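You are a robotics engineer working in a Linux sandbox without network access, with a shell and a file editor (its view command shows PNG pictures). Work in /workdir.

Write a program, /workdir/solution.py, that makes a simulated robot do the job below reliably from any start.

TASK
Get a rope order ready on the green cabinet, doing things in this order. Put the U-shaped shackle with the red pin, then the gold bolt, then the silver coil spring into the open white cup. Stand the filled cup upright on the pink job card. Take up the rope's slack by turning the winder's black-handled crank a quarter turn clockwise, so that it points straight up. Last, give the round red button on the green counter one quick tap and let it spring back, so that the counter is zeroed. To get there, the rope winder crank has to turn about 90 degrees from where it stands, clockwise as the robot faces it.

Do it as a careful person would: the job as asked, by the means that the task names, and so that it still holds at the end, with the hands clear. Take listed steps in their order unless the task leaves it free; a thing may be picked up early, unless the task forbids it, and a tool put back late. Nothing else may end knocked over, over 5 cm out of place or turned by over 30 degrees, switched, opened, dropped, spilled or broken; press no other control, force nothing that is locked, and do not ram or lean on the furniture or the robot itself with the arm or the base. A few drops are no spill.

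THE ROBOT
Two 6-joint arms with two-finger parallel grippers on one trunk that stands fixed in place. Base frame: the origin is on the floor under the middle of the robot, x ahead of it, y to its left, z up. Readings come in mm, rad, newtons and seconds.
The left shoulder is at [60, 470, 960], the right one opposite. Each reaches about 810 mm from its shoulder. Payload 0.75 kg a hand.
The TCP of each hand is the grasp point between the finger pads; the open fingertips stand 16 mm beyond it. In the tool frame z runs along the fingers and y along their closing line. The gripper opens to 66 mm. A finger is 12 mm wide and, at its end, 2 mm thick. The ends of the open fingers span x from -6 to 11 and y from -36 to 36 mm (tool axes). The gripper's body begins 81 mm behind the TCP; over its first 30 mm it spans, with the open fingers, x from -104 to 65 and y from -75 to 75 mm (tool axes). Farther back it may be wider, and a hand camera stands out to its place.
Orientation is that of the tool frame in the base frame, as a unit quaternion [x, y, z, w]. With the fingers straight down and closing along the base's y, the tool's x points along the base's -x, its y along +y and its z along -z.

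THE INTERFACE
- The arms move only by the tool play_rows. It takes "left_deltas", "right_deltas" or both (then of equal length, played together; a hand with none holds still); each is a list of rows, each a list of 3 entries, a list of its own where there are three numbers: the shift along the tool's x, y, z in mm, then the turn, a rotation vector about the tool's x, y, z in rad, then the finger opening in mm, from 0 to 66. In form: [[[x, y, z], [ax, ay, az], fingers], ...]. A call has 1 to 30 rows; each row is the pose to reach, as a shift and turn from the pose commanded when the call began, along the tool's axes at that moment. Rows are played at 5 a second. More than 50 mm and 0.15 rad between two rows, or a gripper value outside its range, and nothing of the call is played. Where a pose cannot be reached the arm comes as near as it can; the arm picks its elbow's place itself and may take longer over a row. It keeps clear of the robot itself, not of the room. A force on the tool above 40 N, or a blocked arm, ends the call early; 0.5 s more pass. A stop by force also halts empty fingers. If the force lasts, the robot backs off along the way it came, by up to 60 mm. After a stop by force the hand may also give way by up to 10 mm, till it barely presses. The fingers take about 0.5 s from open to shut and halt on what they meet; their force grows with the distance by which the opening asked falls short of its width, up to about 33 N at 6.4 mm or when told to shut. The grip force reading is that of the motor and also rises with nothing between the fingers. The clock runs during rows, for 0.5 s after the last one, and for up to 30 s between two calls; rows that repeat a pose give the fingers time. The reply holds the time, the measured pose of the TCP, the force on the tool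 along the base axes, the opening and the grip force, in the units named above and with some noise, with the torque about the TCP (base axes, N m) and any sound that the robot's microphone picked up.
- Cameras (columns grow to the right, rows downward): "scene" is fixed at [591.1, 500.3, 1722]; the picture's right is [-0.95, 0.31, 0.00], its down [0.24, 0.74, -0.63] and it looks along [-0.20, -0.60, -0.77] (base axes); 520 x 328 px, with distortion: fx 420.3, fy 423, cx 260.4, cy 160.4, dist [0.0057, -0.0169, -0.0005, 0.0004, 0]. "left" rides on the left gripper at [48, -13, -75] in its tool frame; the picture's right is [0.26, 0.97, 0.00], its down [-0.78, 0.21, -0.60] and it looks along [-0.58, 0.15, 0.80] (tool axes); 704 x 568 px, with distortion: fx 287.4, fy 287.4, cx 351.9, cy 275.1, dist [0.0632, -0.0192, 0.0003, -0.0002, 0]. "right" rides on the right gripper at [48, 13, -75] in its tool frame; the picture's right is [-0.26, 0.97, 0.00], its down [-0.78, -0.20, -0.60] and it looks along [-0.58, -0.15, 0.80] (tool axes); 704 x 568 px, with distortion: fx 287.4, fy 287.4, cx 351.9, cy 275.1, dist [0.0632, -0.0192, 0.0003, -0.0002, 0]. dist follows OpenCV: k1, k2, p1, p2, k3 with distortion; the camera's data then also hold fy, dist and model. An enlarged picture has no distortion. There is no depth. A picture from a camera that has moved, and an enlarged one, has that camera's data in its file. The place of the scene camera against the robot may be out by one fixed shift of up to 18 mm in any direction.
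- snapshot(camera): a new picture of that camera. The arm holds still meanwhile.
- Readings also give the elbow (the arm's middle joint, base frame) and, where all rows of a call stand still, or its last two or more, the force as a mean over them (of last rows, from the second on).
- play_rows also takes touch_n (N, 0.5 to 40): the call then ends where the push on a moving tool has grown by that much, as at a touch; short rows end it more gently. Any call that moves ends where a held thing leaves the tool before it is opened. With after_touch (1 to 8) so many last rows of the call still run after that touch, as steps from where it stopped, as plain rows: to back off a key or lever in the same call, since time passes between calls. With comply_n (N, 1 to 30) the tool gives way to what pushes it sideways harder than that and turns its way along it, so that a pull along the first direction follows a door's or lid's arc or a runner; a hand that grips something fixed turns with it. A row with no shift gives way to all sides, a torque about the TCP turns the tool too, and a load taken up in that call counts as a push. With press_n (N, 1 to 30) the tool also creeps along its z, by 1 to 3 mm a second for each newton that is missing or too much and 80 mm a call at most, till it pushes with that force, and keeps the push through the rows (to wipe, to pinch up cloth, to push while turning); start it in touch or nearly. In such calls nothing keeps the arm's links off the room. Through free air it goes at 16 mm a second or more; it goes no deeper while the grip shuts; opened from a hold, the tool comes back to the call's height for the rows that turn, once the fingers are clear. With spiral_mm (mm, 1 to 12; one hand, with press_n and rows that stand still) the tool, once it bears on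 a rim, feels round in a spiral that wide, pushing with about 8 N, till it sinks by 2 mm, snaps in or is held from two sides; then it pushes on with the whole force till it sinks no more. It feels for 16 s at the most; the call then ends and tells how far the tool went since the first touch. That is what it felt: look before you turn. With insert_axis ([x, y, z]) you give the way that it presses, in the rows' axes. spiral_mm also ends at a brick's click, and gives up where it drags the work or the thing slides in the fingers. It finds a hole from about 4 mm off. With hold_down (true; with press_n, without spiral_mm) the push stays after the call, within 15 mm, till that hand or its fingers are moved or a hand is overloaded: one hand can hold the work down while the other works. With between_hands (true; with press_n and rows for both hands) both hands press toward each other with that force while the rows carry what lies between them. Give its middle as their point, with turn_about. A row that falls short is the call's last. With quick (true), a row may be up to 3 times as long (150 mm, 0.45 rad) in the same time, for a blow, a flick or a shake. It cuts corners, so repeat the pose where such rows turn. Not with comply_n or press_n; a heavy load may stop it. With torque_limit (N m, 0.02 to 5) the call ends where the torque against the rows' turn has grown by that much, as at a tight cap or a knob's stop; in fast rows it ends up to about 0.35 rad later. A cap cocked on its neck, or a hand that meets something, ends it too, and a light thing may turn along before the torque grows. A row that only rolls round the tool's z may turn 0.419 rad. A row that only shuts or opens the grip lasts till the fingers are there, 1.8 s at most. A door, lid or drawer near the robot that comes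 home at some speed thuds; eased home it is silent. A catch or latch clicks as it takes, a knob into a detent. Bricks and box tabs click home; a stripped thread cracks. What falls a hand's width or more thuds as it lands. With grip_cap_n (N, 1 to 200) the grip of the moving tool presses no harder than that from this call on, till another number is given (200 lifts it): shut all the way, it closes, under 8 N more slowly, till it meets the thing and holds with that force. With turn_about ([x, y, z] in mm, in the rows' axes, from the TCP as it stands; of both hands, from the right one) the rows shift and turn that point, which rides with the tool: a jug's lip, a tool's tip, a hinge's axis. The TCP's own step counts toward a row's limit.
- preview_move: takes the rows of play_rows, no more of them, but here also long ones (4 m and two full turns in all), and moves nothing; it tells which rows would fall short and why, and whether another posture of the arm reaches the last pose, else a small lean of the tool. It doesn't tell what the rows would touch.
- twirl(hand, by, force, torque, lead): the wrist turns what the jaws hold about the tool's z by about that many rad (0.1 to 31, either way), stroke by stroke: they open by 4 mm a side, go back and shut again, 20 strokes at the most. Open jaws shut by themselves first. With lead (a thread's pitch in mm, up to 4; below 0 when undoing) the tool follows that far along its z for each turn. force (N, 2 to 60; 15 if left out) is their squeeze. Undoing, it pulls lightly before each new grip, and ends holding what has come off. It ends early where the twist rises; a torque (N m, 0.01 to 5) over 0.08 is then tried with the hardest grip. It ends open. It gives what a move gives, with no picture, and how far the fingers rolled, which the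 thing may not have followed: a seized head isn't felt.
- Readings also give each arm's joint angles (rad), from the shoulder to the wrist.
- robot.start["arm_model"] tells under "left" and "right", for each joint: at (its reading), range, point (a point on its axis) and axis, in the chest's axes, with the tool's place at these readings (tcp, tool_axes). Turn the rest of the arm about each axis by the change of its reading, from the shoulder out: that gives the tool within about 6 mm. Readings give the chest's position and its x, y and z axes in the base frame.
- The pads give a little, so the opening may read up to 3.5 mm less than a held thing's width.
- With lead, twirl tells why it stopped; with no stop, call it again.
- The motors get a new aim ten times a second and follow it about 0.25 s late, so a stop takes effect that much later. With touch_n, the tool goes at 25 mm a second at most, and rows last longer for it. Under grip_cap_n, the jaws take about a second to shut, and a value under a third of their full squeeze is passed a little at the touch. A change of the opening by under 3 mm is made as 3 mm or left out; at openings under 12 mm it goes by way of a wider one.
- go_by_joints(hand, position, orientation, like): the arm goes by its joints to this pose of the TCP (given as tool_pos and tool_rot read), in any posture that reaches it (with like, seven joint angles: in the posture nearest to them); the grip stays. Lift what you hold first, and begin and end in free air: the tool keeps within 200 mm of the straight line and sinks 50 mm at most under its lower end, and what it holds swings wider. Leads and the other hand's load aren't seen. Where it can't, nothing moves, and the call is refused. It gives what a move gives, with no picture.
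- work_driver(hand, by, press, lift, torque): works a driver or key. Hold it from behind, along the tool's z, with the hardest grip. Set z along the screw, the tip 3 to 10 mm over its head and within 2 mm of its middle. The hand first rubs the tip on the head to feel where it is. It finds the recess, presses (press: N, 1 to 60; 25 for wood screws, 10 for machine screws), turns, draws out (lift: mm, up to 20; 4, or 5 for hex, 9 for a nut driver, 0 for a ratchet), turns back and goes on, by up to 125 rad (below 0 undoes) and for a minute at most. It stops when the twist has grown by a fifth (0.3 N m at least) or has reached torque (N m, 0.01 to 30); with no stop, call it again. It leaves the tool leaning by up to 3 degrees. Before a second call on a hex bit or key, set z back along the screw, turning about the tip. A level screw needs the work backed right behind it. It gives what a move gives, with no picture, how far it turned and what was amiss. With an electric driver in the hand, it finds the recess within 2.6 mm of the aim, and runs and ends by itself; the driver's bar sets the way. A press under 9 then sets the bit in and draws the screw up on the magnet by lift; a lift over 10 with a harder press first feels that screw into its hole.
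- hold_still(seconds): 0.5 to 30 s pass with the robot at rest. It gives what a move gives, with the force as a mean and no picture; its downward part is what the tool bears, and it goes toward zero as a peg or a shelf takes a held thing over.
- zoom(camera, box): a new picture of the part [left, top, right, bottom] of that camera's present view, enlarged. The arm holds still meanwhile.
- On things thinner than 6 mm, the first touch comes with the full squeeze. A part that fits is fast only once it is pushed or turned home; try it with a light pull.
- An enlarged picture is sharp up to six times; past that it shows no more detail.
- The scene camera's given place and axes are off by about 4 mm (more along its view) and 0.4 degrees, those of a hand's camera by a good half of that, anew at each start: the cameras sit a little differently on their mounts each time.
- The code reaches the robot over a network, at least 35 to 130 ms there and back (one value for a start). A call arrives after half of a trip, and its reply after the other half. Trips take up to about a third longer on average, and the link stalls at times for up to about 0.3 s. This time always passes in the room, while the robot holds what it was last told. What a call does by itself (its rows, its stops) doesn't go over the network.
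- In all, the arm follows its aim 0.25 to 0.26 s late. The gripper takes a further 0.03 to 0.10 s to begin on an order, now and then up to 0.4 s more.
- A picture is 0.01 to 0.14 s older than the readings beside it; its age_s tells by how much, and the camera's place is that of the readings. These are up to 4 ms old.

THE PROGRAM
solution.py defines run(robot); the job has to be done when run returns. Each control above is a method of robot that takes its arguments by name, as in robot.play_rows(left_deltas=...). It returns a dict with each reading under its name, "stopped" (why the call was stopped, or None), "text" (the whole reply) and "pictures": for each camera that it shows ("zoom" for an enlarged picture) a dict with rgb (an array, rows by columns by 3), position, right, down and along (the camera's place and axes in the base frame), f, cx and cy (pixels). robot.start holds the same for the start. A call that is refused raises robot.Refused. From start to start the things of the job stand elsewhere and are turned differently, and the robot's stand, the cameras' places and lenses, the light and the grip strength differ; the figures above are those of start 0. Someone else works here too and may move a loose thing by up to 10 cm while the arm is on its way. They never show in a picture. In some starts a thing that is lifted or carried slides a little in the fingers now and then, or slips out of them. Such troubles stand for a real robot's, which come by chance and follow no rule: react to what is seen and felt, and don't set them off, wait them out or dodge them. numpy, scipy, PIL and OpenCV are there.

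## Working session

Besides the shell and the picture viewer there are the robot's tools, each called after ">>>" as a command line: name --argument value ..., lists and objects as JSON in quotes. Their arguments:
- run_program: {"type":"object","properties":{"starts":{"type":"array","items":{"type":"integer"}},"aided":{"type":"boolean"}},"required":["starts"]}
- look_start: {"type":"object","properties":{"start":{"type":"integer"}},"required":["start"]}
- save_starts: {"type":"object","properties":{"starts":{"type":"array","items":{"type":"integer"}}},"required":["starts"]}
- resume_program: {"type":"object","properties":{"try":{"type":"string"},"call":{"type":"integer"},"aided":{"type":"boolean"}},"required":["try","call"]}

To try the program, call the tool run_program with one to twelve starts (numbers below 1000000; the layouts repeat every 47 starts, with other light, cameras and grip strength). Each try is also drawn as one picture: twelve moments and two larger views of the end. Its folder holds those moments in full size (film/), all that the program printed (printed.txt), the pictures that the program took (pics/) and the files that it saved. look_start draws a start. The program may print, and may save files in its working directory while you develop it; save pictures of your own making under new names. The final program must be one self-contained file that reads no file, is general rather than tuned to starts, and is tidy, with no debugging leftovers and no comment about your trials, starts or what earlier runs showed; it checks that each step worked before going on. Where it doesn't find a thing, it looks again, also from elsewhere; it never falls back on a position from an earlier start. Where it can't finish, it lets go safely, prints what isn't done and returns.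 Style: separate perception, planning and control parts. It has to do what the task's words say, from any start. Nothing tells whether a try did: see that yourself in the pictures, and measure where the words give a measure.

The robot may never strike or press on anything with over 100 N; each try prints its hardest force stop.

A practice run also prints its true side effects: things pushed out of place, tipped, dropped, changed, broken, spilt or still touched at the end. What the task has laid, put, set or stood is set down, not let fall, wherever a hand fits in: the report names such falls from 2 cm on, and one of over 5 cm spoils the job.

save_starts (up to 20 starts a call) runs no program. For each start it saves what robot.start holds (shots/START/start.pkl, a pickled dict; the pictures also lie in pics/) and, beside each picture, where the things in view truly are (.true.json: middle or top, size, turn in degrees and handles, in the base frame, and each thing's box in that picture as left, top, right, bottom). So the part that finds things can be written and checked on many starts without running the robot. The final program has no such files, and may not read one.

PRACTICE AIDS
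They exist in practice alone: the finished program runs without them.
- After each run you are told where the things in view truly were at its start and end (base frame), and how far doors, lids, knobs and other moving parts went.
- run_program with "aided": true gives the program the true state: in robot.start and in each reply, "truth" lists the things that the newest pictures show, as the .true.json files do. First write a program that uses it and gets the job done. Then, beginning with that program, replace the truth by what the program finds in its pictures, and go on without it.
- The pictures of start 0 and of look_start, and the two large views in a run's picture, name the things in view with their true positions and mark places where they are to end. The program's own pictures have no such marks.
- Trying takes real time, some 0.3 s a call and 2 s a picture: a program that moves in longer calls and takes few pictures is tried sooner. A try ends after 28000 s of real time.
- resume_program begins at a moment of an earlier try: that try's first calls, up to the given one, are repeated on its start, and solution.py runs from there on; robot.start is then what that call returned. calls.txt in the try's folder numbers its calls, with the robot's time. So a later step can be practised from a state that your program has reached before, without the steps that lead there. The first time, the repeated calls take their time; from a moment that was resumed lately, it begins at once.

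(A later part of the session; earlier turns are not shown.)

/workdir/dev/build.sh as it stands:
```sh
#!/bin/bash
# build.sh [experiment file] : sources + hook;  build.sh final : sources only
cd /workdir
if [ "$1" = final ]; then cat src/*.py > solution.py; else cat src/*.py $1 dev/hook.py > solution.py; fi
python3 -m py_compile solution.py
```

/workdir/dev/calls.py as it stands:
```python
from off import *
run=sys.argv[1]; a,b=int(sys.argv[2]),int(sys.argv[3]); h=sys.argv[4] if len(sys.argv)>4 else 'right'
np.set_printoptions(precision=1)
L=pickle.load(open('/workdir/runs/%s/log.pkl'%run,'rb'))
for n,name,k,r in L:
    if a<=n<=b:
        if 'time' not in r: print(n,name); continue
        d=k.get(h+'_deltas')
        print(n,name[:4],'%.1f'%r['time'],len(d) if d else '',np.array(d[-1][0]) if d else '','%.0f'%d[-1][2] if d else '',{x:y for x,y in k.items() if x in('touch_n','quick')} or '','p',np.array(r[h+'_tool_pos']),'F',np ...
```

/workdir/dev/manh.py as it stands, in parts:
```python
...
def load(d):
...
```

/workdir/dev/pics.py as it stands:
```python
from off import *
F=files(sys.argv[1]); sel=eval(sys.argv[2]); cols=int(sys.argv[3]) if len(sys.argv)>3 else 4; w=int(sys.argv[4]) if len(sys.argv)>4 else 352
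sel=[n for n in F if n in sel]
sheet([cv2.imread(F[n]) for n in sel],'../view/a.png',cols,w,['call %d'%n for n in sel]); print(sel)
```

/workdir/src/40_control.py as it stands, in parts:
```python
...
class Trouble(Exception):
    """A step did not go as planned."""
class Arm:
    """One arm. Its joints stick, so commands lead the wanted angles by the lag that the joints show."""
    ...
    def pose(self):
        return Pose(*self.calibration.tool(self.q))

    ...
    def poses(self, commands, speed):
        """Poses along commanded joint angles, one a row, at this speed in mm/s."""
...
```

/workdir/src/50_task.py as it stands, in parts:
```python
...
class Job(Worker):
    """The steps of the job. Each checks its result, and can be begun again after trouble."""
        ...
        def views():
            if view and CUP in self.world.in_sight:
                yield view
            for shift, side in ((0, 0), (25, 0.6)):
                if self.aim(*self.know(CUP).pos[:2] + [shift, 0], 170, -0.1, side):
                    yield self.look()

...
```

>>> run_program --starts '[22,23,24,25]'

```text
start 22: the program ran to its end; ended at 211 s after 199 calls; force stops 0; side effects: none; picture: runs/027_start22/film.png
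truly, at the start (base frame, mm): shackle middle [389.0, -358.0, 885.0], turned 79.0 degrees; stain cup middle [585.0, -169.0, 910.0], turned -164.0 degrees; hex bolt middle [407.0, -184.0, 891.0], turned -61.0 degrees; coil spring middle [381.0, -50.0, 889.0], turned 17.0 degrees; index card middle [547.0, -325.0, 881.0], turned -88.0 degrees; rope winder crank middle [584.0, 12.0, 1050.0], turned to 90.0 degrees (shut 0.0, open 360.0); shop towel middle [530.0, 774.0, 1001.0], its own corners [[378.0, 852.0, 1001.0], [379.0, 847.0, 1003.0], [679.0, 848.0, 1003.0], [679.0, 848.0, 1001.0]], 56% lying open; stock spares drawer middle [462.0, -293.0, 778.0], slid to 0.0 (shut 0.0, open 288.0); rope reel middle [630.0, 200.0, 1180.0], turned to 55.8 degrees (shut 0.0, open 360.0); stock drivers drawer middle [462.0, -50.0, 778.0], slid to 0.0 (shut 0.0, open 288.0)
truly, at the end (base frame, mm): shackle middle [542.0, -324.0, 892.0], turned 11.0 degrees; stain cup middle [544.0, -323.0, 912.0], turned -172.0 degrees; hex bolt middle [547.0, -299.0, 906.0], turned -6.0 degrees; coil spring middle [549.0, -334.0, 907.0], turned -16.0 degrees; index card middle [546.0, -329.0, 881.0], turned -90.0 degrees; rope winder crank middle [584.0, 12.0, 1050.0], turned to 90.0 degrees (shut 0.0, open 360.0); hex nut middle [456.0, -612.0, 886.0], turned -81.0 degrees; hex nut middle [420.0, -650.0, 886.0], turned -108.0 degrees; stock spares drawer middle [462.0, -293.0, 778.0], slid to 0.0 (shut 0.0, open 288.0); hex nut middle [460.0, -678.0, 886.0], turned -70.0 degrees; shop towel middle [530.0, 774.0, 1001.0], its own corners [[378.0, 852.0, 1001.0], [379.0, 847.0, 1003.0], [679.0, 848.0, 1003.0], [679.0, 848.0, 1001.0]], 56% lying open; nut bin middle [600.0, -600.0, 917.0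], turned -90.0 degrees; rope reel middle [630.0, 200.0, 1180.0], turned to 55.8 degrees (shut 0.0, open 360.0); stock bits drawer middle [462.0, -607.0, 778.0], slid to 0.0 (shut 0.0, open 288.0)
truly, parts that move: rope winder crank turns from 0 (shut) to 360 (open) degrees: 90 at the start, 90 to 90 on the way, 90 at the end; stock spares drawer slides from 0 (shut) to 288 (open) mm: 0 at the start, 0 to 0 on the way, 0 at the end; rope reel turns from 0 (shut) to 360 (open) degrees: 55.8 at the start, 55.8 to 55.8 on the way, 55.8 at the end; stock drivers drawer slides from 0 (shut) to 288 (open) mm: 0 at the start, 0 to 0 on the way, 0 at the end; counter reset button slides from 0 (shut) to 6 (open) mm: -0 at the start, -0 to -0 on the way, -0 at the end; stock sprockets drawer slides from 0 (shut) to 288 (open) mm: 0 at the start, 0 to 0 on the way, 0 at the end; stock pliers drawer slides from 0 (shut) to 288 (open) mm: 0 at the start, 0 to 0 on the way, 0 at the end; stock wire drawer slides from 0 (shut) to 288 (open) mm: 0 at the start, 0 to 0 on the way, 0 at the end
  FAKE ('cup', 6, False) [  65.5 -176. ] -> [  38.1 -259.4]
 take cup [-0.8  0.  -2.8] 1.9
  FAKE ('shackle', 6, False) [-131.9 -367.9] -> [ -58.5 -360.6]
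 take shackle [ 0.8 -0.1  1.3] 45.9
  FAKE ('cup', 5, True) [  19.5 -195.5] -> [  17.  -259.3]
 fill [-1.5  1.8  1.7] 44.6 1.08
  FAKE ('bolt', 5, False) [-114.  -191.5] -> [-119.2 -126.9]
 take bolt [-0.6  0.3  0.2] 18.3
  FAKE ('cup', 4, True) [  18.5 -199. ] -> [ -48.8 -248.8]
 fill [0.6 1.8 4.1] 18.3 1.22
  FAKE ('spring', 4, False) [-141.  -59.] -> [-121.2 -120.7]
 take spring [ 0.3 -0.6  0.9] 18.0
  FAKE ('cup', 3, True) [  18.5 -197.5] -> [ -25.9 -229.7]
 fill [-0.   0.2 -0.8] 18.0 1.13
  FAKE card [  26.5 -336.5] -> [ -26.5 -313.2]
 card [ 42.  116.2   0. ] [0. 0. 0.]
  FAKE ('cup', 3, False) [  15.5 -197. ] -> [  11.3 -254.1]
 take cup [ 0.1 -0.3  0.6] 4.0
 card [-54.   24.7   0. ] [0. 0. 0.]
 take cup [ 0.5 -0.2  1.3] 3.7
 card [-0.5  6.7  0. ] [0. 0. 0.]

start 23: the program ran to its end; ended at 267 s after 237 calls; force stops 0; side effects: none; picture: runs/027_start23/film.png
truly, at the start (base frame, mm): shackle middle [428.0, -365.0, 885.0], turned -135.0 degrees; stain cup middle [675.0, -247.0, 910.0], turned 123.0 degrees; hex bolt middle [448.0, -199.0, 891.0], turned 67.0 degrees; coil spring middle [515.0, -152.0, 889.0], turned -8.0 degrees; index card middle [530.0, -392.0, 881.0], turned 90.0 degrees; rope winder crank middle [584.0, -38.0, 1050.0], turned to 90.0 degrees (shut 0.0, open 360.0); rope reel middle [630.0, 150.0, 1180.0], turned to 55.8 degrees (shut 0.0, open 360.0); shop towel middle [530.0, 724.0, 1001.0], its own corners [[378.0, 802.0, 1001.0], [379.0, 797.0, 1003.0], [679.0, 798.0, 1003.0], [679.0, 798.0, 1001.0]], 56% lying open
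truly, at the end (base frame, mm): shackle middle [541.0, -357.0, 892.0], turned 173.0 degrees; stain cup middle [546.0, -370.0, 912.0], turned 110.0 degrees; hex bolt middle [553.0, -351.0, 909.0], turned -15.0 degrees; coil spring middle [546.0, -396.0, 896.0], turned -6.0 degrees; index card middle [549.0, -368.0, 881.0], turned 92.0 degrees; rope winder crank middle [584.0, -38.0, 1050.0], turned to 90.0 degrees (shut 0.0, open 360.0); hex nut middle [456.0, -662.0, 886.0], turned -81.0 degrees; hex nut middle [420.0, -700.0, 886.0], turned -108.0 degrees; stock spares drawer middle [462.0, -343.0, 778.0], slid to 0.0 (shut 0.0, open 288.0); new oil filter middle [650.0, -392.0, 917.0], turned -90.0 degrees; hex nut middle [460.0, -728.0, 886.0], turned -70.0 degrees; organizer m4 drawer middle [646.0, -607.0, 1229.0], slid to -0.0 (shut 0.0, open 116.0); rope reel middle [630.0, 150.0, 1180.0], turned to 55.8 degrees (shut 0.0, open 360.0); nut bin middle [600.0, -650.0, 917.0], turned -90.0 degrees; shop towel middle [530.0, 724.0, 1001.0], its own corners [[378.0, 802.0, 1001.0], [379.0, 797.0, 1003.0], [679.0, 798.0, 1003.0], [679.0, 798.0, 1001.0]], 56% lying open; organizer 5/16 drawer middle [646.0, -607.0, 1295.0], slid to 0.0 (shut 0.0, open 116.0)
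truly, parts that move: rope winder crank turns from 0 (shut) to 360 (open) degrees: 90 at the start, 90 to 90 on the way, 90 at the end; rope reel turns from 0 (shut) to 360 (open) degrees: 55.8 at the start, 55.8 to 55.8 on the way, 55.8 at the end; organizer m4 drawer slides from 0 (shut) to 116 (open) mm: -0 at the start, -0 to -0 on the way, -0 at the end; stock spares drawer slides from 0 (shut) to 288 (open) mm: 0 at the start, 0 to 0 on the way, 0 at the end; organizer 5/16 drawer slides from 0 (shut) to 116 (open) mm: 0 at the start, 0 to 0 on the way, 0 at the end; organizer clips drawer slides from 0 (shut) to 116 (open) mm: 0 at the start, 0 to 0 on the way, 0 at the end; organizer m5 drawer slides from 0 (shut) to 116 (open) mm: 0 at the start, 0 to 0 on the way, 0 at the end; organizer 3/8 drawer slides from 0 (shut) to 116 (open) mm: 0 at the start, 0 to 0 on the way, 0 at the end
  FAKE ('cup', 6, False) [ 157. -208.] -> [  59.3 -221.1]
 take cup [-0.7 -0.8 -1.6] 4.2
  FAKE ('shackle', 6, False) [ -92.4 -325.3] -> [-122.2 -241.1]
 take shackle [-0.3 -0.8  0.7] 46.4
  FAKE ('cup', 5, True) [  45.  -216.5] -> [ -10.5 -208.8]
 fill [-0.9 -0.3 -1.7] 46.4 0.99
  FAKE ('bolt', 5, False) [ -73.5 -158.5] -> [-119.6 -229.6]
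 take bolt [ 0.5 -0.5  0.5] 18.3
  FAKE ('cup', 4, True) [  41.  -218.5] -> [ -17.  -270.7]
 fill [ 1.4 -1.   2.8] 18.3 1.23
  FAKE ('spring', 4, False) [  -8. -111.] -> [-91.6 -68.5]
 take spring [ 1.5 -2.9  0.2] 18.6
  FAKE ('cup', 3, True) [  40.5 -217.5] -> [  50.  -269.9]
 fill [0.8 0.5 0.9] 18.1 1.16
  FAKE card [   9.  -353.5] -> [ -63.9 -395. ]
 card [102.4 179.5   0. ] [0. 0. 0.]
  FAKE ('cup', 3, False) [  38.5 -215.5] -> [  30.7 -282.8]
 take cup [0.  0.6 1. ] 1.9
 card [-64.5 -51.1   0. ] [0. 0. 0.]
 take cup [0.4 0.6 0.2] 2.1
   [call 158 stopped: stopped in row 4 (right hand): the held thing left the tool; the commanded pose is now the measured one]
Trouble: what was held slipped out of the fingers
 card [-59.3 -32.1   0. ] [0. 0. 0.]
 take cup [-0.5 -0.4 -0.3] 4.3
 card [ -3.5 -28.    0. ] [0. 0. 0.]
 take cup [-0.4  0.3  0.9] 1.9
 card [11.  -3.5  0. ] [0. 0. 0.]

start 24: the program ran to its end; ended at 176 s after 150 calls; force stops 0; side effects: none; picture: runs/027_start24/film.png
truly, at the start (base frame, mm): shackle middle [380.0, -422.0, 885.0], turned -75.0 degrees; stain cup middle [535.0, -297.0, 910.0], turned 32.0 degrees; hex bolt middle [388.0, -293.0, 891.0], turned 151.0 degrees; coil spring middle [421.0, -201.0, 889.0], turned -66.0 degrees; index card middle [520.0, -429.0, 881.0], turned -173.0 degrees; rope winder crank middle [584.0, -38.0, 1050.0], turned to 90.0 degrees (shut 0.0, open 360.0); stock spares drawer middle [462.0, -343.0, 778.0], slid to 0.0 (shut 0.0, open 288.0); rope reel middle [630.0, 150.0, 1180.0], turned to 55.8 degrees (shut 0.0, open 360.0); shop towel middle [530.0, 724.0, 1001.0], its own corners [[378.0, 802.0, 1001.0], [379.0, 797.0, 1003.0], [679.0, 798.0, 1003.0], [679.0, 798.0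, 1001.0]], 56% lying open; new oil filter middle [650.0, -430.0, 918.0], turned -90.0 degrees; stock drivers drawer middle [462.0, -100.0, 778.0], slid to 0.0 (shut 0.0, open 288.0)
truly, at the end (base frame, mm): shackle middle [521.0, -434.0, 892.0], turned -165.0 degrees; stain cup middle [520.0, -434.0, 912.0], turned 30.0 degrees; hex bolt middle [517.0, -411.0, 907.0], turned -170.0 degrees; coil spring middle [522.0, -448.0, 906.0], turned -9.0 degrees; index card middle [518.0, -428.0, 881.0], turned -173.0 degrees; rope winder crank middle [584.0, -38.0, 1050.0], turned to 90.0 degrees (shut 0.0, open 360.0); hex nut middle [456.0, -662.0, 886.0], turned -81.0 degrees; hex nut middle [420.0, -700.0, 886.0], turned -108.0 degrees; stock spares drawer middle [462.0, -343.0, 778.0], slid to 0.0 (shut 0.0, open 288.0); new oil filter middle [650.0, -430.0, 918.0], turned -90.0 degrees; hex nut middle [460.0, -728.0, 886.0], turned -70.0 degrees; rope reel middle [630.0, 150.0, 1180.0], turned to 55.8 degrees (shut 0.0, open 360.0); shop towel middle [530.0, 724.0, 1001.0], its own corners [[378.0, 802.0, 1001.0], [379.0, 797.0, 1003.0], [679.0, 798.0, 1003.0], [679.0, 798.0, 1001.0]], 56% lying open; nut bin middle [600.0, -650.0, 917.0], turned -90.0 degrees; stock bits drawer middle [462.0, -657.0, 778.0], slid to 0.0 (shut 0.0, open 288.0)
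truly, parts that move: rope winder crank turns from 0 (shut) to 360 (open) degrees: 90 at the start, 90 to 90 on the way, 90 at the end; stock spares drawer slides from 0 (shut) to 288 (open) mm: 0 at the start, 0 to 0 on the way, 0 at the end; rope reel turns from 0 (shut) to 360 (open) degrees: 55.8 at the start, 55.8 to 55.8 on the way, 55.8 at the end; stock drivers drawer slides from 0 (shut) to 288 (open) mm: 0 at the start, 0 to 0 on the way, 0 at the end; counter reset button slides from 0 (shut) to 6 (open) mm: -0 at the start, -0 to -0 on the way, -0 at the end; stock brushes drawer slides from 0 (shut) to 288 (open) mm: 0 at the start, 0 to 0 on the way, 0 at the end; stock bits drawer slides from 0 (shut) to 288 (open) mm: 0 at the start, 0 to 0 on the way, 0 at the end; stock sprockets drawer slides from 0 (shut) to 288 (open) mm: 0 at the start, 0 to 0 on the way, 0 at the end
  FAKE ('shackle', 6, False) [-140.6 -382.7] -> [ -93.6 -333.5]
 take shackle [0.  0.7 0.3] 46.8
  FAKE ('cup', 5, True) [  16. -258.] -> [ -18.4 -179.4]
 fill [-0.8  1.2  1.6] 46.8 1.29
  FAKE ('bolt', 5, False) [-132.5 -250. ] -> [-143.7 -333.5]
 take bolt [-0.2 -0.9  0.8] 18.2
  FAKE ('cup', 4, True) [  16.  -256.5] -> [  53.6 -325.4]
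 fill [ 1.  -1.9  1. ] 18.2 1.26
  FAKE ('spring', 4, False) [-100. -163.] -> [-140.4 -213.7]
 take spring [-0.3  0.   1. ] 17.9
  FAKE ('cup', 3, True) [  13.6 -255.9] -> [  32.3 -164.5]
 fill [-1.2  0.7 -0.7] 17.9 1.30
  FAKE card [   0. -390.] -> [ -91.1 -375.6]
 card [104.6 120.1   0. ] [0. 0. 0.]
  FAKE ('cup', 3, False) [  13.5 -255.5] -> [  53.7 -207. ]
 take cup [ 0.1 -0.4 -0.5] 1.8
 card [-91.5  22.    0. ] [0. 0. 0.]
 take cup [0.3 0.5 0.1] 2.1
 card [ 3.9 -6.6  0. ] [0. 0. 0.]

start 25: the program ran to its end; ended at 258 s after 228 calls; force stops 0; side effects: none; picture: runs/027_start25/film.png
truly, at the start (base frame, mm): shackle middle [283.0, -206.0, 885.0], turned 86.0 degrees; stain cup middle [525.0, -64.0, 910.0], turned -103.0 degrees; hex bolt middle [279.0, -63.0, 891.0], turned 121.0 degrees; coil spring middle [310.0, 22.0, 889.0], turned -147.0 degrees; index card middle [378.0, -243.0, 881.0], turned -111.0 degrees; rope winder crank middle [484.0, 112.0, 1050.0], turned to 90.0 degrees (shut 0.0, open 360.0); counter reset button middle [411.0, 295.0, 935.0], slid to -0.0 (shut 0.0, open 6.0); rope reel middle [530.0, 300.0, 1180.0], turned to 55.8 degrees (shut 0.0, open 360.0); hex nut middle [356.0, -512.0, 886.0], turned -81.0 degrees; organizer 5/16 drawer middle [546.0, -457.0, 1295.0], slid to 0.0 (shut 0.0, open 116.0); hex nut middle [320.0, -550.0, 886.0], turned -108.0 degrees; hex nut middle [360.0, -578.0, 886.0], turned -70.0 degrees; nut bin middle [500.0, -500.0, 917.0], turned -90.0 degrees; bolt bin middle [500.0, -640.0, 917.0], turned -90.0 degrees; hex nut middle [545.0, -505.0, 887.0], turned -73.0 degrees; hex nut middle [550.0, -482.0, 889.0], turned -74.0 degrees
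truly, at the end (base frame, mm): shackle middle [379.0, -242.0, 892.0], turned 27.0 degrees; stain cup middle [376.0, -242.0, 912.0], turned -118.0 degrees; hex bolt middle [385.0, -234.0, 908.0], turned 16.0 degrees; coil spring middle [391.0, -266.0, 902.0], turned -145.0 degrees; index card middle [380.0, -243.0, 881.0], turned -112.0 degrees; rope winder crank middle [484.0, 112.0, 1050.0], turned to 90.0 degrees (shut 0.0, open 360.0); counter reset button middle [411.0, 295.0, 935.0], slid to -0.0 (shut 0.0, open 6.0); rope reel middle [530.0, 300.0, 1180.0], turned to 55.8 degrees (shut 0.0, open 360.0); hex nut middle [356.0, -512.0, 886.0], turned -81.0 degrees; hex nut middle [320.0, -550.0, 886.0], turned -108.0 degrees; carburetor middle [317.0, -248.0, 763.0], turned -84.0 degrees; new oil filter middle [516.0, -200.0, 917.0], turned -90.0 degrees; stock pliers drawer middle [362.0, 293.0, 778.0], slid to 0.0 (shut 0.0, open 288.0); stock spares drawer middle [362.0, -193.0, 778.0], slid to 0.0 (shut 0.0, open 288.0); organizer m4 drawer middle [546.0, -457.0, 1229.0], slid to -0.0 (shut 0.0, open 116.0); nut bin middle [500.0, -500.0, 917.0], turned -90.0 degrees
truly, parts that move: rope winder crank turns from 0 (shut) to 360 (open) degrees: 90 at the start, 90 to 90 on the way, 90 at the end; counter reset button slides from 0 (shut) to 6 (open) mm: -0 at the start, -0 to -0 on the way, -0 at the end; rope reel turns from 0 (shut) to 360 (open) degrees: 55.8 at the start, 55.8 to 55.8 on the way, 55.8 at the end; organizer 5/16 drawer slides from 0 (shut) to 116 (open) mm: 0 at the start, 0 to 0 on the way, 0 at the end; stock pliers drawer slides from 0 (shut) to 288 (open) mm: 0 at the start, 0 to 0 on the way, 0 at the end; stock spares drawer slides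 from 0 (shut) to 288 (open) mm: 0 at the start, 0 to 0 on the way, 0 at the end; stock drivers drawer slides from 0 (shut) to 288 (open) mm: 0 at the start, 0 to 0 on the way, 0 at the end; stock brushes drawer slides from 0 (shut) to 288 (open) mm: 0 at the start, 0 to 0 on the way, 0 at the end
  FAKE ('cup', 6, False) [ 107.  -173.5] -> [  58.2 -201.5]
 take cup [0.8 0.  0.7] 2.0
  FAKE ('shackle', 6, False) [-137.3 -316.6] -> [ -94.8 -242.2]
 take shackle [1.3 0.5 2.1] 46.4
  FAKE ('cup', 5, True) [  25.5 -193. ] -> [ -27.3 -190.1]
 fill [ 0.8  0.1 -0.1] 46.4 1.15
  FAKE ('bolt', 5, False) [-140.  -172.5] -> [ -96.2 -198.8]
 take bolt [ 0.2 -0.3  2.5] 18.3
  FAKE ('cup', 4, True) [  23.  -194.5] -> [ -73.7 -218.1]
 fill [0.1 0.8 3.6] 18.3 1.24
  FAKE ('spring', 4, False) [-111.  -89.] -> [-138.5 -140.5]
 take spring [-1.  -0.3  1.8] 18.0
  FAKE ('cup', 3, True) [  26.5 -194.5] -> [ -52.6 -166.1]
 fill [ 0.3 -0.8  1. ] 18.0 1.16
  FAKE card [ -43.  -353.5] -> [-127.  -372.8]
 card [149.5 178.3   0. ] [0. 0. 0.]
  FAKE ('cup', 3, False) [  22.5 -194.5] -> [ -63.1 -167.6]
 take cup [0.1 0.1 0.3] 2.0
 card [-70.2 -23.1   0. ] [0. 0. 0.]
 take cup [ 0.2 -0.7  0.5] 4.1
 card [-1.   1.5  0. ] [0. 0. 0.]
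```

```bash
cd /workdir/dev; python3 - <<'E'
import pickle,numpy as np
np.set_printoptions(precision=0,suppress=True)
for run in ('027_start23',):
    V=pickle.load(open('/workdir/runs/%s/views.pkl'%run,'rb'))
    for v in V:
        if v['call']>125: print(v['call'],[(k,)+tuple(int(x) for x in v['after'][k][0][:2])+(int(np.degrees(v['after'][k][1])),int(v['after'][k][2]),round(v['after'][k][3],2),k in v['in_sight']) for k in ('card','cup') if k in v['after']])
E
W=60 python3 calls.py 027_start23 152 162; python3 pics.py 027_start23 "range(140,240)" 5 300
```

```text
126 [('card', 9, -353, 89, 7, 0.3, True), ('cup', 38, -215, 0, 3, 0.83, True)]
129 [('card', 9, -352, 89, 2, 1.0, True), ('cup', 40, -211, 0, 9, 0.61, True)]
132 [('card', 9, -352, 89, 2, 1.0, True), ('cup', 41, -216, 0, 2, 0.92, True)]
148 [('card', 9, -352, 89, 2, 1.0, True), ('cup', -55, -403, 0, 3, 1.0, True)]
151 [('card', 9, -352, 89, 2, 1.0, True), ('cup', -58, -401, 0, 5, 0.81, True)]
162 [('card', 15, -322, 102, 5, 0.63, True), ('cup', -50, -384, 0, 3, 1.0, True)]
165 [('card', 16, -323, 102, 5, 0.7, True), ('cup', -48, -387, 0, 3, 0.89, True)]
180 [('card', 16, -326, 102, 7, 0.25, True), ('cup', 12, -354, 0, 2, 0.96, True)]
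183 [('card', 16, -326, 102, 7, 0.25, False), ('cup', 10, -352, 0, 4, 0.81, True)]
197 [('card', 16, -326, 102, 7, 0.25, False), ('cup', 27, -329, 0, 3, 0.91, True)]
200 [('card', 16, -326, 102, 25, 0.25, False), ('cup', 27, -329, 0, 3, 0.92, True)]
203 [('card', 16, -326, 102, 25, 0.25, False), ('cup', 26, -329, 0, 3, 0.95, True)]
206 [('card', 16, -326, 102, 25, 0.25, False), ('cup', 28, -330, 0, 4, 0.86, True)]
209 [('card', 16, -326, 102, 25, 0.25, False), ('cup', 28, -331, 0, 6, 0.56, True)]
212 [('card', 16, -326, 102, 25, 0.25, False), ('cup', 29, -328, 0, 9, 0.34, True)]
215 [('card', 16, -326, 102, 25, 0.25, False), ('cup', 29, -328, 0, 9, 0.34, False)]
218 [('card', 16, -326, 102, 25, 0.25, False), ('cup', 29, -328, 0, 9, 0.34, False)]
221 [('card', 16, -326, 102, 25, 0.25, False), ('cup', 27, -327, 0, 4, 0.7, True)]
224 [('card', 16, -326, 102, 25, 0.25, False), ('cup', 28, -332, 0, 3, 0.88, True)]
227 [('card', 16, -326, 102, 25, 0.25, False), ('cup', 28, -332, 0, 3, 0.88, False)]
230 [('card', 16, -326, 102, 25, 0.25, False), ('cup', 28, -332, 0, 3, 0.88, False)]
233 [('card', 16, -326, 102, 25, 0.25, False), ('cup', 27, -330, 0, 5, 0.78, True)]
236 [('card', 16, -326, 102, 25, 0.25, False), ('cup', 27, -330, 0, 5, 0.78, True)]
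152 play 173.5 3 [ 4.4  3.2 39.5] 24  p [ 456.7 -497.2  981.9] F [ 3.  -1.6  6.8] w 24.4 q3 1.64 
153 play 174.3 1 [ 0.2 -0.8 18.3] 24  p [ 457.5 -496.2  963.7] F [ 2.1 -1.5  7. ] w 24.4 q3 1.67 
154 play 175.3 2 [ 0.1 -0.1 16. ] 24  p [ 457.  -495.2  946.8] F [ 2.9 -0.9  6.9] w 24.4 q3 1.71 
155 play 176.3 2 [-0.   0.2 15.3] 24  p [ 457.4 -493.4  931.7] F [ 2.5 -2.   6.1] w 24.4 q3 1.74 
156 play 177.7 3 [0. 0. 0.] 0  p [ 457.9 -492.6  930.7] F [ 7.1 -1.4  9.8] w 2.1 q3 1.75 
157 play 179.2 5 [ -1.9   2.3 -48.6] 0  p [ 456.9 -493.5  959. ] F [  0.4   0.7 -11.9] w 1.9 q3 1.68 
158 play 181.2 5 [-63.6  59.1  20.7] 0  p [ 512.8 -460.1  961.6] F [11.3 -0.2  4.1] w 0.0 q3 1.42 stopped in row 4 (right hand): the held thing left the tool;
159 go_b 182.0     p [ 512.6 -460.1  961.4] F [-9.3 -0.3 -0.5] w 0.0 q3 1.42 
160 play 183.6 5 [  64.4   53.6 -155.3] 66  p [ 457.7 -411.8 1106.9] F [ 0.1 -1.1 -9.1] w 65.8 q3 1.33 
161 play 184.4 1 [0. 0. 0.] 66  p [ 457.3 -411.7 1107.8] F [ 2.6 -0.2 -7.6] w 65.8 q3 1.33 
162 snapshot
[148, 151, 162, 165, 180, 183, 197, 200, 203, 206, 209, 212, 215, 218, 221, 224, 227, 230, 233, 236]
```

View /workdir/view/a.png

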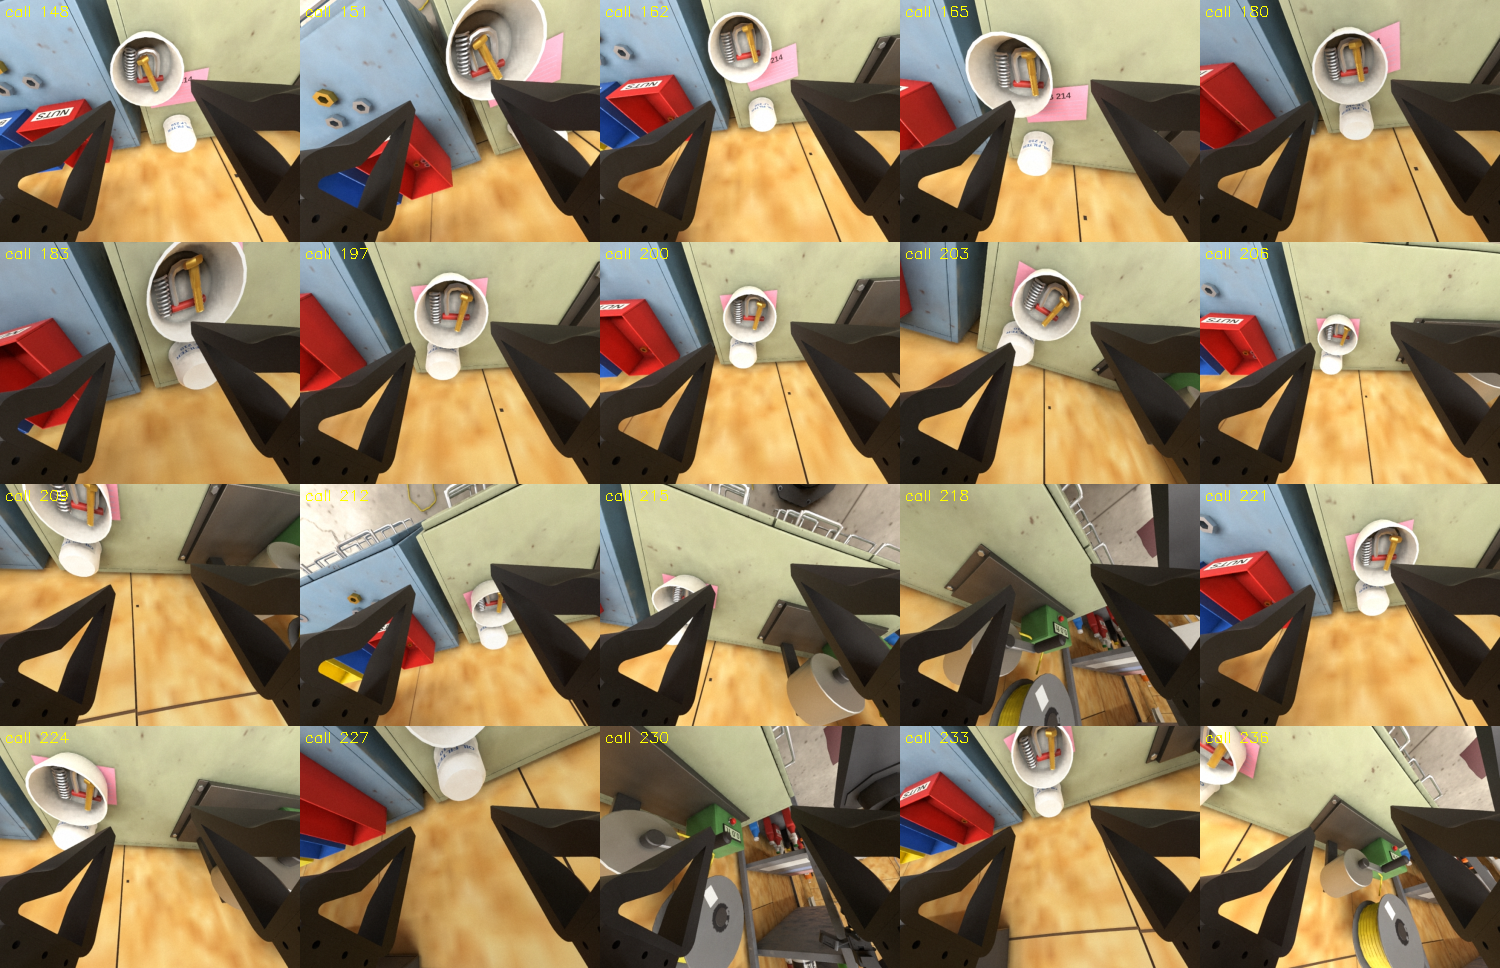

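```bash
cd /workdir; cat > dev/x_slip.py <<'E'

_rng=np.random.default_rng(); _count={}
_play=Arm.play
def _p(self,poses):
    key=round(self.least_width,1),len(_J[0].world.lying)
    if self.least_width>0 and len(self.load) and _count.get(key,0)<1 and self.pose().pos[2]>(925 if self.least_width>1 else 950) and _rng.random()<0.45:
        _count[key]=_count.get(key,0)+1
        k=_rng.integers(0,len(poses))
        if k: _play(self,poses[:k])
        least,self.least_width,self.opening=self.least_width,-1,min(self.width+14,66)
        _play(self,poses[k:k+2]); print('  FAKE slip',key,self.pose().pos)
        self.opening=0; _play(self,[self.command]*3); self.least_width=least
        if self.width<least: raise Trouble('fake slip')
        return _play(self,poses[k+2:]+[poses[-1]])
    return _play(self,poses)
Arm.play=_p
_J=[]; _init=Job.__init__
def _i(self,robot): _init(self,robot); _J.append(self)
Job.__init__=_i
def _no(self): pass
Job.turn_crank=_no; Job.tap_button=_no
E
dev/build.sh dev/x_slip.py && echo ok
```

```text
ok
```

>>> run_program --starts '[27,28,29,31]'

```text
start 27: the program ran to its end; ended at 204 s after 183 calls; force stops 0; side effects: coil spring was dropped, not set down; shackle was let fall 3 cm into its place; coil spring was let fall 9 cm into its place; picture: runs/028_start27/film.png
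truly, at the start (base frame, mm): shackle middle [357.0, -282.0, 885.0], turned -76.0 degrees; stain cup middle [501.0, -140.0, 910.0], turned -177.0 degrees; hex bolt middle [278.0, -247.0, 891.0], turned 76.0 degrees; coil spring middle [345.0, -5.0, 889.0], turned 141.0 degrees; index card middle [468.0, -292.0, 881.0], turned -67.0 degrees; rope winder crank middle [484.0, 12.0, 1050.0], turned to 90.0 degrees (shut 0.0, open 360.0); counter reset button middle [411.0, 195.0, 935.0], slid to -0.0 (shut 0.0, open 6.0); rope reel middle [530.0, 200.0, 1180.0], turned to 55.8 degrees (shut 0.0, open 360.0); stock pliers drawer middle [362.0, 193.0, 778.0], slid to 0.0 (shut 0.0, open 288.0); stock drivers drawer middle [362.0, -50.0, 778.0], slid to 0.0 (shut 0.0, open 288.0); stock spares drawer middle [362.0, -293.0, 778.0], slid to 0.0 (shut 0.0, open 288.0)
truly, at the end (base frame, mm): shackle middle [462.0, -289.0, 892.0], turned -155.0 degrees; stain cup middle [464.0, -295.0, 912.0], turned 179.0 degrees; hex bolt middle [461.0, -281.0, 908.0], turned -179.0 degrees; coil spring middle [474.0, -322.0, 896.0], turned -160.0 degrees; index card middle [470.0, -290.0, 881.0], turned -67.0 degrees; rope winder crank middle [484.0, 12.0, 1050.0], turned to 90.0 degrees (shut 0.0, open 360.0); counter reset button middle [411.0, 195.0, 935.0], slid to -0.0 (shut 0.0, open 6.0); rope reel middle [530.0, 200.0, 1180.0], turned to 55.8 degrees (shut 0.0, open 360.0); stock spares drawer middle [362.0, -293.0, 778.0], slid to 0.0 (shut 0.0, open 288.0); hex nut middle [356.0, -612.0, 886.0], turned -81.0 degrees; stock pliers drawer middle [362.0, 193.0, 778.0], slid to 0.0 (shut 0.0, open 288.0); hex nut middle [320.0, -650.0, 886.0], turned -108.0 degrees; nut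 bin middle [500.0, -600.0, 917.0], turned -90.0 degrees; organizer 5/16 drawer middle [546.0, -557.0, 1295.0], slid to 0.0 (shut 0.0, open 116.0); new oil filter middle [600.0, -300.0, 918.0], turned -90.0 degrees
truly, parts that move: rope winder crank turns from 0 (shut) to 360 (open) degrees: 90 at the start, 90 to 90 on the way, 90 at the end; counter reset button slides from 0 (shut) to 6 (open) mm: -0 at the start, -0 to -0 on the way, -0 at the end; rope reel turns from 0 (shut) to 360 (open) degrees: 55.8 at the start, 55.8 to 55.8 on the way, 55.8 at the end; stock pliers drawer slides from 0 (shut) to 288 (open) mm: 0 at the start, 0 to 0 on the way, 0 at the end; stock drivers drawer slides from 0 (shut) to 288 (open) mm: 0 at the start, 0 to 0 on the way, 0 at the end; stock spares drawer slides from 0 (shut) to 288 (open) mm: 0 at the start, 0 to 0 on the way, 0 at the end; organizer 5/16 drawer slides from 0 (shut) to 116 (open) mm: 0 at the start, 0 to 0 on the way, 0 at the end; organizer clips drawer slides from 0 (shut) to 116 (open) mm: 0 at the start, 0 to 0 on the way, 0 at the end
 take shackle [1.1 0.1 0.7] 46.6
  FAKE slip (20.7, 5) [  83.8 -148.   932.8]
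Trouble: fake slip
The shackle is in the cup, but it fell in and was not laid down.
 take bolt [-1.3  0.4  1. ] 18.3
  FAKE slip (8.1, 4) [  57.3 -149.4 1008.7]
Trouble: fake slip
 take bolt [4.2 1.4 4.4] 18.5
 fill [1.9 1.6 8.8] 18.5 1.21
 take spring [1.  0.  1.2] 18.7
  FAKE slip (8.1, 3) [  85.  -166.3 1013.3]
Trouble: fake slip
 anew spring [1.3 3.1 6.8] 0.0
Trouble: the fingers missed the spring
 anew spring [0.9 1.9 9.7] 0.0
Trouble: the fingers missed the spring
 anew spring [6.1 3.6 9.7] 0.0
Trouble: the fingers missed the spring
The spring is in the cup, but it fell in and was not laid down.
 card [ 40.5 152.    0. ] [0. 0. 0.]
 take cup [-0.9  0.9 -0.9] 2.0
  FAKE slip (0.6, 2) [  94.3 -254.1  966.2]
Trouble: fake slip
 card [ 43.7 131.6   0. ] [0. 0. 0.]
 take cup [3.6 1.9 4.3] 2.0
 card [-4.  -7.5  0. ] [0. 0. 0.]

start 28: the program ran to its end; ended at 219 s after 186 calls; force stops 0; side effects: coil spring was dropped, not set down; coil spring was let fall 7 cm into its place; picture: runs/028_start28/film.png
truly, at the start (base frame, mm): shackle middle [349.0, -302.0, 885.0], turned -1.0 degrees; stain cup middle [626.0, -143.0, 910.0], turned 169.0 degrees; hex bolt middle [368.0, -225.0, 891.0], turned -8.0 degrees; coil spring middle [504.0, -66.0, 890.0], turned 47.0 degrees; index card middle [480.0, -305.0, 881.0], turned 93.0 degrees; rope winder crank middle [534.0, 62.0, 1050.0], turned to 90.0 degrees (shut 0.0, open 360.0); counter reset button middle [461.0, 245.0, 935.0], slid to -0.0 (shut 0.0, open 6.0); rope reel middle [580.0, 250.0, 1180.0], turned to 55.8 degrees (shut 0.0, open 360.0); new oil filter middle [600.0, -278.0, 917.0], turned -90.0 degrees; stock spares drawer middle [412.0, -243.0, 778.0], slid to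 0.0 (shut 0.0, open 288.0); stock drivers drawer middle [412.0, 0.0, 778.0], slid to 0.0 (shut 0.0, open 288.0); stock pliers drawer middle [412.0, 243.0, 778.0], slid to 0.0 (shut 0.0, open 288.0); organizer m4 drawer middle [596.0, -507.0, 1229.0], slid to -0.0 (shut 0.0, open 116.0)
truly, at the end (base frame, mm): shackle middle [485.0, -304.0, 892.0], turned 19.0 degrees; stain cup middle [478.0, -304.0, 912.0], turned 161.0 degrees; hex bolt middle [487.0, -283.0, 907.0], turned -21.0 degrees; coil spring middle [468.0, -315.0, 907.0], turned -13.0 degrees; index card middle [481.0, -305.0, 881.0], turned 93.0 degrees; rope winder crank middle [534.0, 62.0, 1050.0], turned to 90.0 degrees (shut 0.0, open 360.0); counter reset button middle [461.0, 245.0, 935.0], slid to -0.0 (shut 0.0, open 6.0); hex nut middle [406.0, -562.0, 886.0], turned -81.0 degrees; rope reel middle [580.0, 250.0, 1180.0], turned to 55.8 degrees (shut 0.0, open 360.0); stock spares drawer middle [412.0, -243.0, 778.0], slid to 0.0 (shut 0.0, open 288.0); hex nut middle [370.0, -600.0, 886.0], turned -108.0 degrees; new oil filter middle [600.0, -278.0, 917.0], turned -90.0 degrees; stock pliers drawer middle [412.0, 243.0, 778.0], slid to 0.0 (shut 0.0, open 288.0); organizer m4 drawer middle [596.0, -507.0, 1229.0], slid to -0.0 (shut 0.0, open 116.0); hex nut middle [410.0, -628.0, 886.0], turned -70.0 degrees; nut bin middle [550.0, -550.0, 917.0], turned -90.0 degrees
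truly, parts that move: rope winder crank turns from 0 (shut) to 360 (open) degrees: 90 at the start, 90 to 90 on the way, 90 at the end; counter reset button slides from 0 (shut) to 6 (open) mm: -0 at the start, -0 to -0 on the way, -0 at the end; rope reel turns from 0 (shut) to 360 (open) degrees: 55.8 at the start, 55.8 to 55.8 on the way, 55.8 at the end; stock spares drawer slides from 0 (shut) to 288 (open) mm: 0 at the start, 0 to 0 on the way, 0 at the end; stock drivers drawer slides from 0 (shut) to 288 (open) mm: 0 at the start, 0 to 0 on the way, 0 at the end; stock pliers drawer slides from 0 (shut) to 288 (open) mm: 0 at the start, 0 to 0 on the way, 0 at the end; organizer m4 drawer slides from 0 (shut) to 116 (open) mm: -0 at the start, -0 to -0 on the way, -0 at the end; organizer 5/16 drawer slides from 0 (shut) to 116 (open) mm: 0 at the start, 0 to 0 on the way, 0 at the end
 take cup [1.2 0.6 2.1] 2.0
  FAKE slip (0.6, 5) [  84.  -182.5  962.6]
Trouble: fake slip
 take cup [ 0.6 -1.  -0.2] 1.8
 take shackle [0.5 0.  0.9] 46.2
  FAKE slip (20.7, 5) [   0.6 -276.7  993.5]
Trouble: fake slip
 take shackle [1.6 0.2 0.3] 46.2
 fill [ 1.5 -1.1  0.6] 46.2 0.99
 take bolt [-1.  -0.8 -0. ] 18.3
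  FAKE slip (8.1, 4) [  96.1 -234.3 1013.3]
Trouble: fake slip
 take bolt [-0.9 -0.6 -2. ] 18.3
 fill [-1.3  1.8  0.4] 18.3 1.18
 take spring [ 0.5 -1.   1. ] 18.0
   [call 146: heard: thud]
  FAKE slip (8.1, 3) [ 109.2 -253.8  983.3]
Trouble: fake slip
 anew spring [0.5 2.5 2.9] 18.0
 card [ 99. 124.   0.] [0. 0. 0.]
 take cup [ 0.9 -0.5  0.2] 4.2
 card [-2.5  3.   0. ] [0. 0. 0.]

start 29: the program ran to its end; ended at 185 s after 160 calls; force stops 0; side effects: shackle was dropped, not set down; coil spring was dropped, not set down; shackle was let fall 10 cm into its place; coil spring was let fall 7 cm into its place; picture: runs/028_start29/film.png
truly, at the start (base frame, mm): shackle middle [327.0, -296.0, 885.0], turned 143.0 degrees; stain cup middle [546.0, -59.0, 910.0], turned 103.0 degrees; hex bolt middle [266.0, -10.0, 891.0], turned 89.0 degrees; coil spring middle [372.0, 22.0, 889.0], turned -25.0 degrees; index card middle [389.0, -131.0, 881.0], turned 122.0 degrees; rope winder crank middle [484.0, 112.0, 1050.0], turned to 90.0 degrees (shut 0.0, open 360.0); counter reset button middle [411.0, 295.0, 935.0], slid to -0.0 (shut 0.0, open 6.0); rope reel middle [530.0, 300.0, 1180.0], turned to 55.8 degrees (shut 0.0, open 360.0); organizer m4 drawer middle [546.0, -457.0, 1229.0], slid to -0.0 (shut 0.0, open 116.0); organizer m5 drawer middle [546.0, -538.0, 1229.0], slid to 0.0 (shut 0.0, open 116.0); hex nut middle [356.0, -512.0, 886.0], turned -81.0 degrees; hex nut middle [320.0, -550.0, 886.0], turned -108.0 degrees; hex nut middle [360.0, -578.0, 886.0], turned -70.0 degrees; nut bin middle [500.0, -500.0, 917.0], turned -90.0 degrees; bolt bin middle [500.0, -640.0, 917.0], turned -90.0 degrees; hex nut middle [545.0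, -505.0, 887.0], turned -73.0 degrees
truly, at the end (base frame, mm): shackle middle [376.0, -133.0, 892.0], turned -113.0 degrees; stain cup middle [384.0, -136.0, 912.0], turned 118.0 degrees; hex bolt middle [386.0, -119.0, 909.0], turned 14.0 degrees; coil spring middle [407.0, -149.0, 896.0], turned 63.0 degrees; index card middle [381.0, -130.0, 881.0], turned 121.0 degrees; rope winder crank middle [484.0, 112.0, 1050.0], turned to 90.0 degrees (shut 0.0, open 360.0); counter reset button middle [411.0, 295.0, 935.0], slid to -0.0 (shut 0.0, open 6.0); rope reel middle [530.0, 300.0, 1180.0], turned to 55.8 degrees (shut 0.0, open 360.0); stock pliers drawer middle [362.0, 293.0, 778.0], slid to 0.0 (shut 0.0, open 288.0); hex nut middle [356.0, -512.0, 886.0], turned -81.0 degrees; stock spares drawer middle [362.0, -193.0, 778.0], slid to 0.0 (shut 0.0, open 288.0); hex nut middle [320.0, -550.0, 886.0], turned -108.0 degrees; hex nut middle [360.0, -578.0, 886.0], turned -70.0 degrees; organizer m4 drawer middle [546.0, -457.0, 1229.0], slid to -0.0 (shut 0.0, open 116.0); nut bin middle [500.0, -500.0, 917.0], turned -90.0 degrees; stock bits drawer middle [362.0, -507.0, 778.0], slid to 0.0 (shut 0.0, open 288.0)
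truly, parts that move: rope winder crank turns from 0 (shut) to 360 (open) degrees: 90 at the start, 90 to 90 on the way, 90 at the end; counter reset button slides from 0 (shut) to 6 (open) mm: -0 at the start, -0 to -0 on the way, -0 at the end; rope reel turns from 0 (shut) to 360 (open) degrees: 55.8 at the start, 55.8 to 55.8 on the way, 55.8 at the end; organizer m4 drawer slides from 0 (shut) to 116 (open) mm: -0 at the start, -0 to -0 on the way, -0 at the end; organizer m5 drawer slides from 0 (shut) to 116 (open) mm: 0 at the start, 0 to 0 on the way, 0 at the end; stock pliers drawer slides from 0 (shut) to 288 (open) mm: 0 at the start, 0 to 0 on the way, 0 at the end; stock spares drawer slides from 0 (shut) to 288 (open) mm: 0 at the start, 0 to 0 on the way, 0 at the end; stock drivers drawer slides from 0 (shut) to 288 (open) mm: 0 at the start, 0 to 0 on the way, 0 at the end
 take cup [0.6 0.6 0.4] 4.0
  FAKE slip (0.6, 5) [  27.8 -182.9  959. ]
Trouble: fake slip
 take cup [2.5 1.5 4.9] 2.2
 take shackle [ 1.1 -0.3  2.6] 47.2
   [call 56: heard: thud]
  FAKE slip (20.7, 5) [  66.9 -215.  1007.1]
Trouble: fake slip
The shackle is in the cup, but it fell in and was not laid down.
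 take bolt [ 0.2 -1.2  1.6] 18.4
  FAKE slip (8.1, 4) [  60.7 -192.1  928.9]
 fill [-0.1  4.2 15.1] 19.4 1.15
 take spring [-1.7  1.1  1.9] 18.4
  FAKE slip (8.1, 3) [  73.1 -222.4 1013.4]
Trouble: fake slip
Trouble: the fingers do not fit beside the spring
Trouble: the fingers do not fit beside the spring
Trouble: the fingers do not fit beside the spring
The spring is in the cup, but it fell in and was not laid down.
 card [105.  35.   0.] [0. 0. 0.]
 take cup [-0.9  1.5 -0.7] 2.2
  FAKE slip (0.6, 2) [ -52.3 -216.9  967.9]
Trouble: fake slip
 card [61. 35.  0.] [0. 0. 0.]
 take cup [-2.3  3.1  0.8] 2.2
 card [ 6.5 -7.   0. ] [0. 0. 0.]

start 31: the program ran to its end; ended at 201 s after 176 calls; force stops 0; side effects: bench bolt was dropped, not set down; hex bolt was let fall 7 cm into its place; picture: runs/028_start31/film.png
truly, at the start (base frame, mm): shackle middle [441.0, -361.0, 885.0], turned 139.0 degrees; stain cup middle [615.0, -180.0, 910.0], turned 88.0 degrees; hex bolt middle [391.0, -285.0, 891.0], turned -174.0 degrees; coil spring middle [453.0, -2.0, 889.0], turned -126.0 degrees; index card middle [568.0, -343.0, 881.0], turned 114.0 degrees; rope winder crank middle [584.0, 12.0, 1050.0], turned to 90.0 degrees (shut 0.0, open 360.0); counter reset button middle [511.0, 195.0, 935.0], slid to -0.0 (shut 0.0, open 6.0); rope reel middle [630.0, 200.0, 1180.0], turned to 55.8 degrees (shut 0.0, open 360.0); screwdriver middle [461.0, 44.0, 746.0], turned 0.0 degrees; stock drivers drawer middle [462.0, -50.0, 778.0], slid to 0.0 (shut 0.0, open 288.0); stock pliers drawer middle [462.0, 193.0, 778.0], slid to 0.0 (shut 0.0, open 288.0); screwdriver middle [497.0, -101.0, 746.0], turned 21.0 degrees
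truly, at the end (base frame, mm): shackle middle [574.0, -347.0, 892.0], turned -176.0 degrees; stain cup middle [580.0, -358.0, 912.0], turned 50.0 degrees; hex bolt middle [563.0, -374.0, 906.0], turned 134.0 degrees; coil spring middle [599.0, -365.0, 911.0], turned 27.0 degrees; index card middle [584.0, -354.0, 881.0], turned 121.0 degrees; rope winder crank middle [584.0, 12.0, 1050.0], turned to 90.0 degrees (shut 0.0, open 360.0); counter reset button middle [511.0, 195.0, 935.0], slid to -0.0 (shut 0.0, open 6.0); hex nut middle [456.0, -612.0, 886.0], turned -81.0 degrees; rope reel middle [630.0, 200.0, 1180.0], turned to 55.8 degrees (shut 0.0, open 360.0); hex nut middle [420.0, -650.0, 886.0], turned -108.0 degrees; carburetor middle [417.0, -348.0, 763.0], turned -84.0 degrees; stock spares drawer middle [462.0, -293.0, 778.0], slid to 0.0 (shut 0.0, open 288.0); hex nut middle [460.0, -678.0, 886.0], turned -70.0 degrees; stock pliers drawer middle [462.0, 193.0, 778.0], slid to 0.0 (shut 0.0, open 288.0); organizer m4 drawer middle [646.0, -557.0, 1229.0], slid to -0.0 (shut 0.0, open 116.0); nut bin middle [600.0, -600.0, 917.0], turned -90.0 degrees
truly, parts that move: rope winder crank turns from 0 (shut) to 360 (open) degrees: 90 at the start, 90 to 90 on the way, 90 at the end; counter reset button slides from 0 (shut) to 6 (open) mm: -0 at the start, -0 to -0 on the way, -0 at the end; rope reel turns from 0 (shut) to 360 (open) degrees: 55.8 at the start, 55.8 to 55.8 on the way, 55.8 at the end; stock drivers drawer slides from 0 (shut) to 288 (open) mm: 0 at the start, 0 to 0 on the way, 0 at the end; stock pliers drawer slides from 0 (shut) to 288 (open) mm: 0 at the start, 0 to 0 on the way, 0 at the end; organizer m4 drawer slides from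 0 (shut) to 116 (open) mm: -0 at the start, -0 to -0 on the way, -0 at the end; organizer 5/16 drawer slides from 0 (shut) to 116 (open) mm: 0 at the start, 0 to 0 on the way, 0 at the end; stock spares drawer slides from 0 (shut) to 288 (open) mm: 0 at the start, 0 to 0 on the way, 0 at the end
 take cup [-0.9 -0.  -3.2] 0.0
Trouble: the fingers missed the cup
 take shackle [-0.3  0.2  0.9] 46.5
  FAKE slip (20.7, 5) [   1.2 -244.3  989.4]
Trouble: fake slip
 take shackle [0.1 0.3 0.5] 46.4
 fill [ 0.2 -0.5  0.9] 46.4 1.12
 take bolt [-1.   1.7  0. ] 18.2
   [call 74: heard: thud]
  FAKE slip (8.1, 4) [   2.5 -161.5 1012.1]
Trouble: fake slip
 anew bolt [2.4 1.  9.5] 18.3
 take spring [0.4 0.3 0.9] 18.1
  FAKE slip (8.1, 3) [  11.1 -168.2 1012.5]
Trouble: fake slip
 take spring [1.  0.2 2.2] 17.8
 fill [ 4.1 -0.1 12.5] 17.8 1.21
 card [-50.5 208.    0. ] [0. 0. 0.]
 take cup [ 0.3 -0.8  0.9] 2.0
  FAKE slip (0.6, 2) [ -25.  -233.8  983.8]
Trouble: fake slip
 card [-51.5 199.4   0. ] [0. 0. 0.]
 take cup [ 0.6 -0.3 -0.2] 3.8
 card [-0.5 -6.   0. ] [0. 0. 0.]
```

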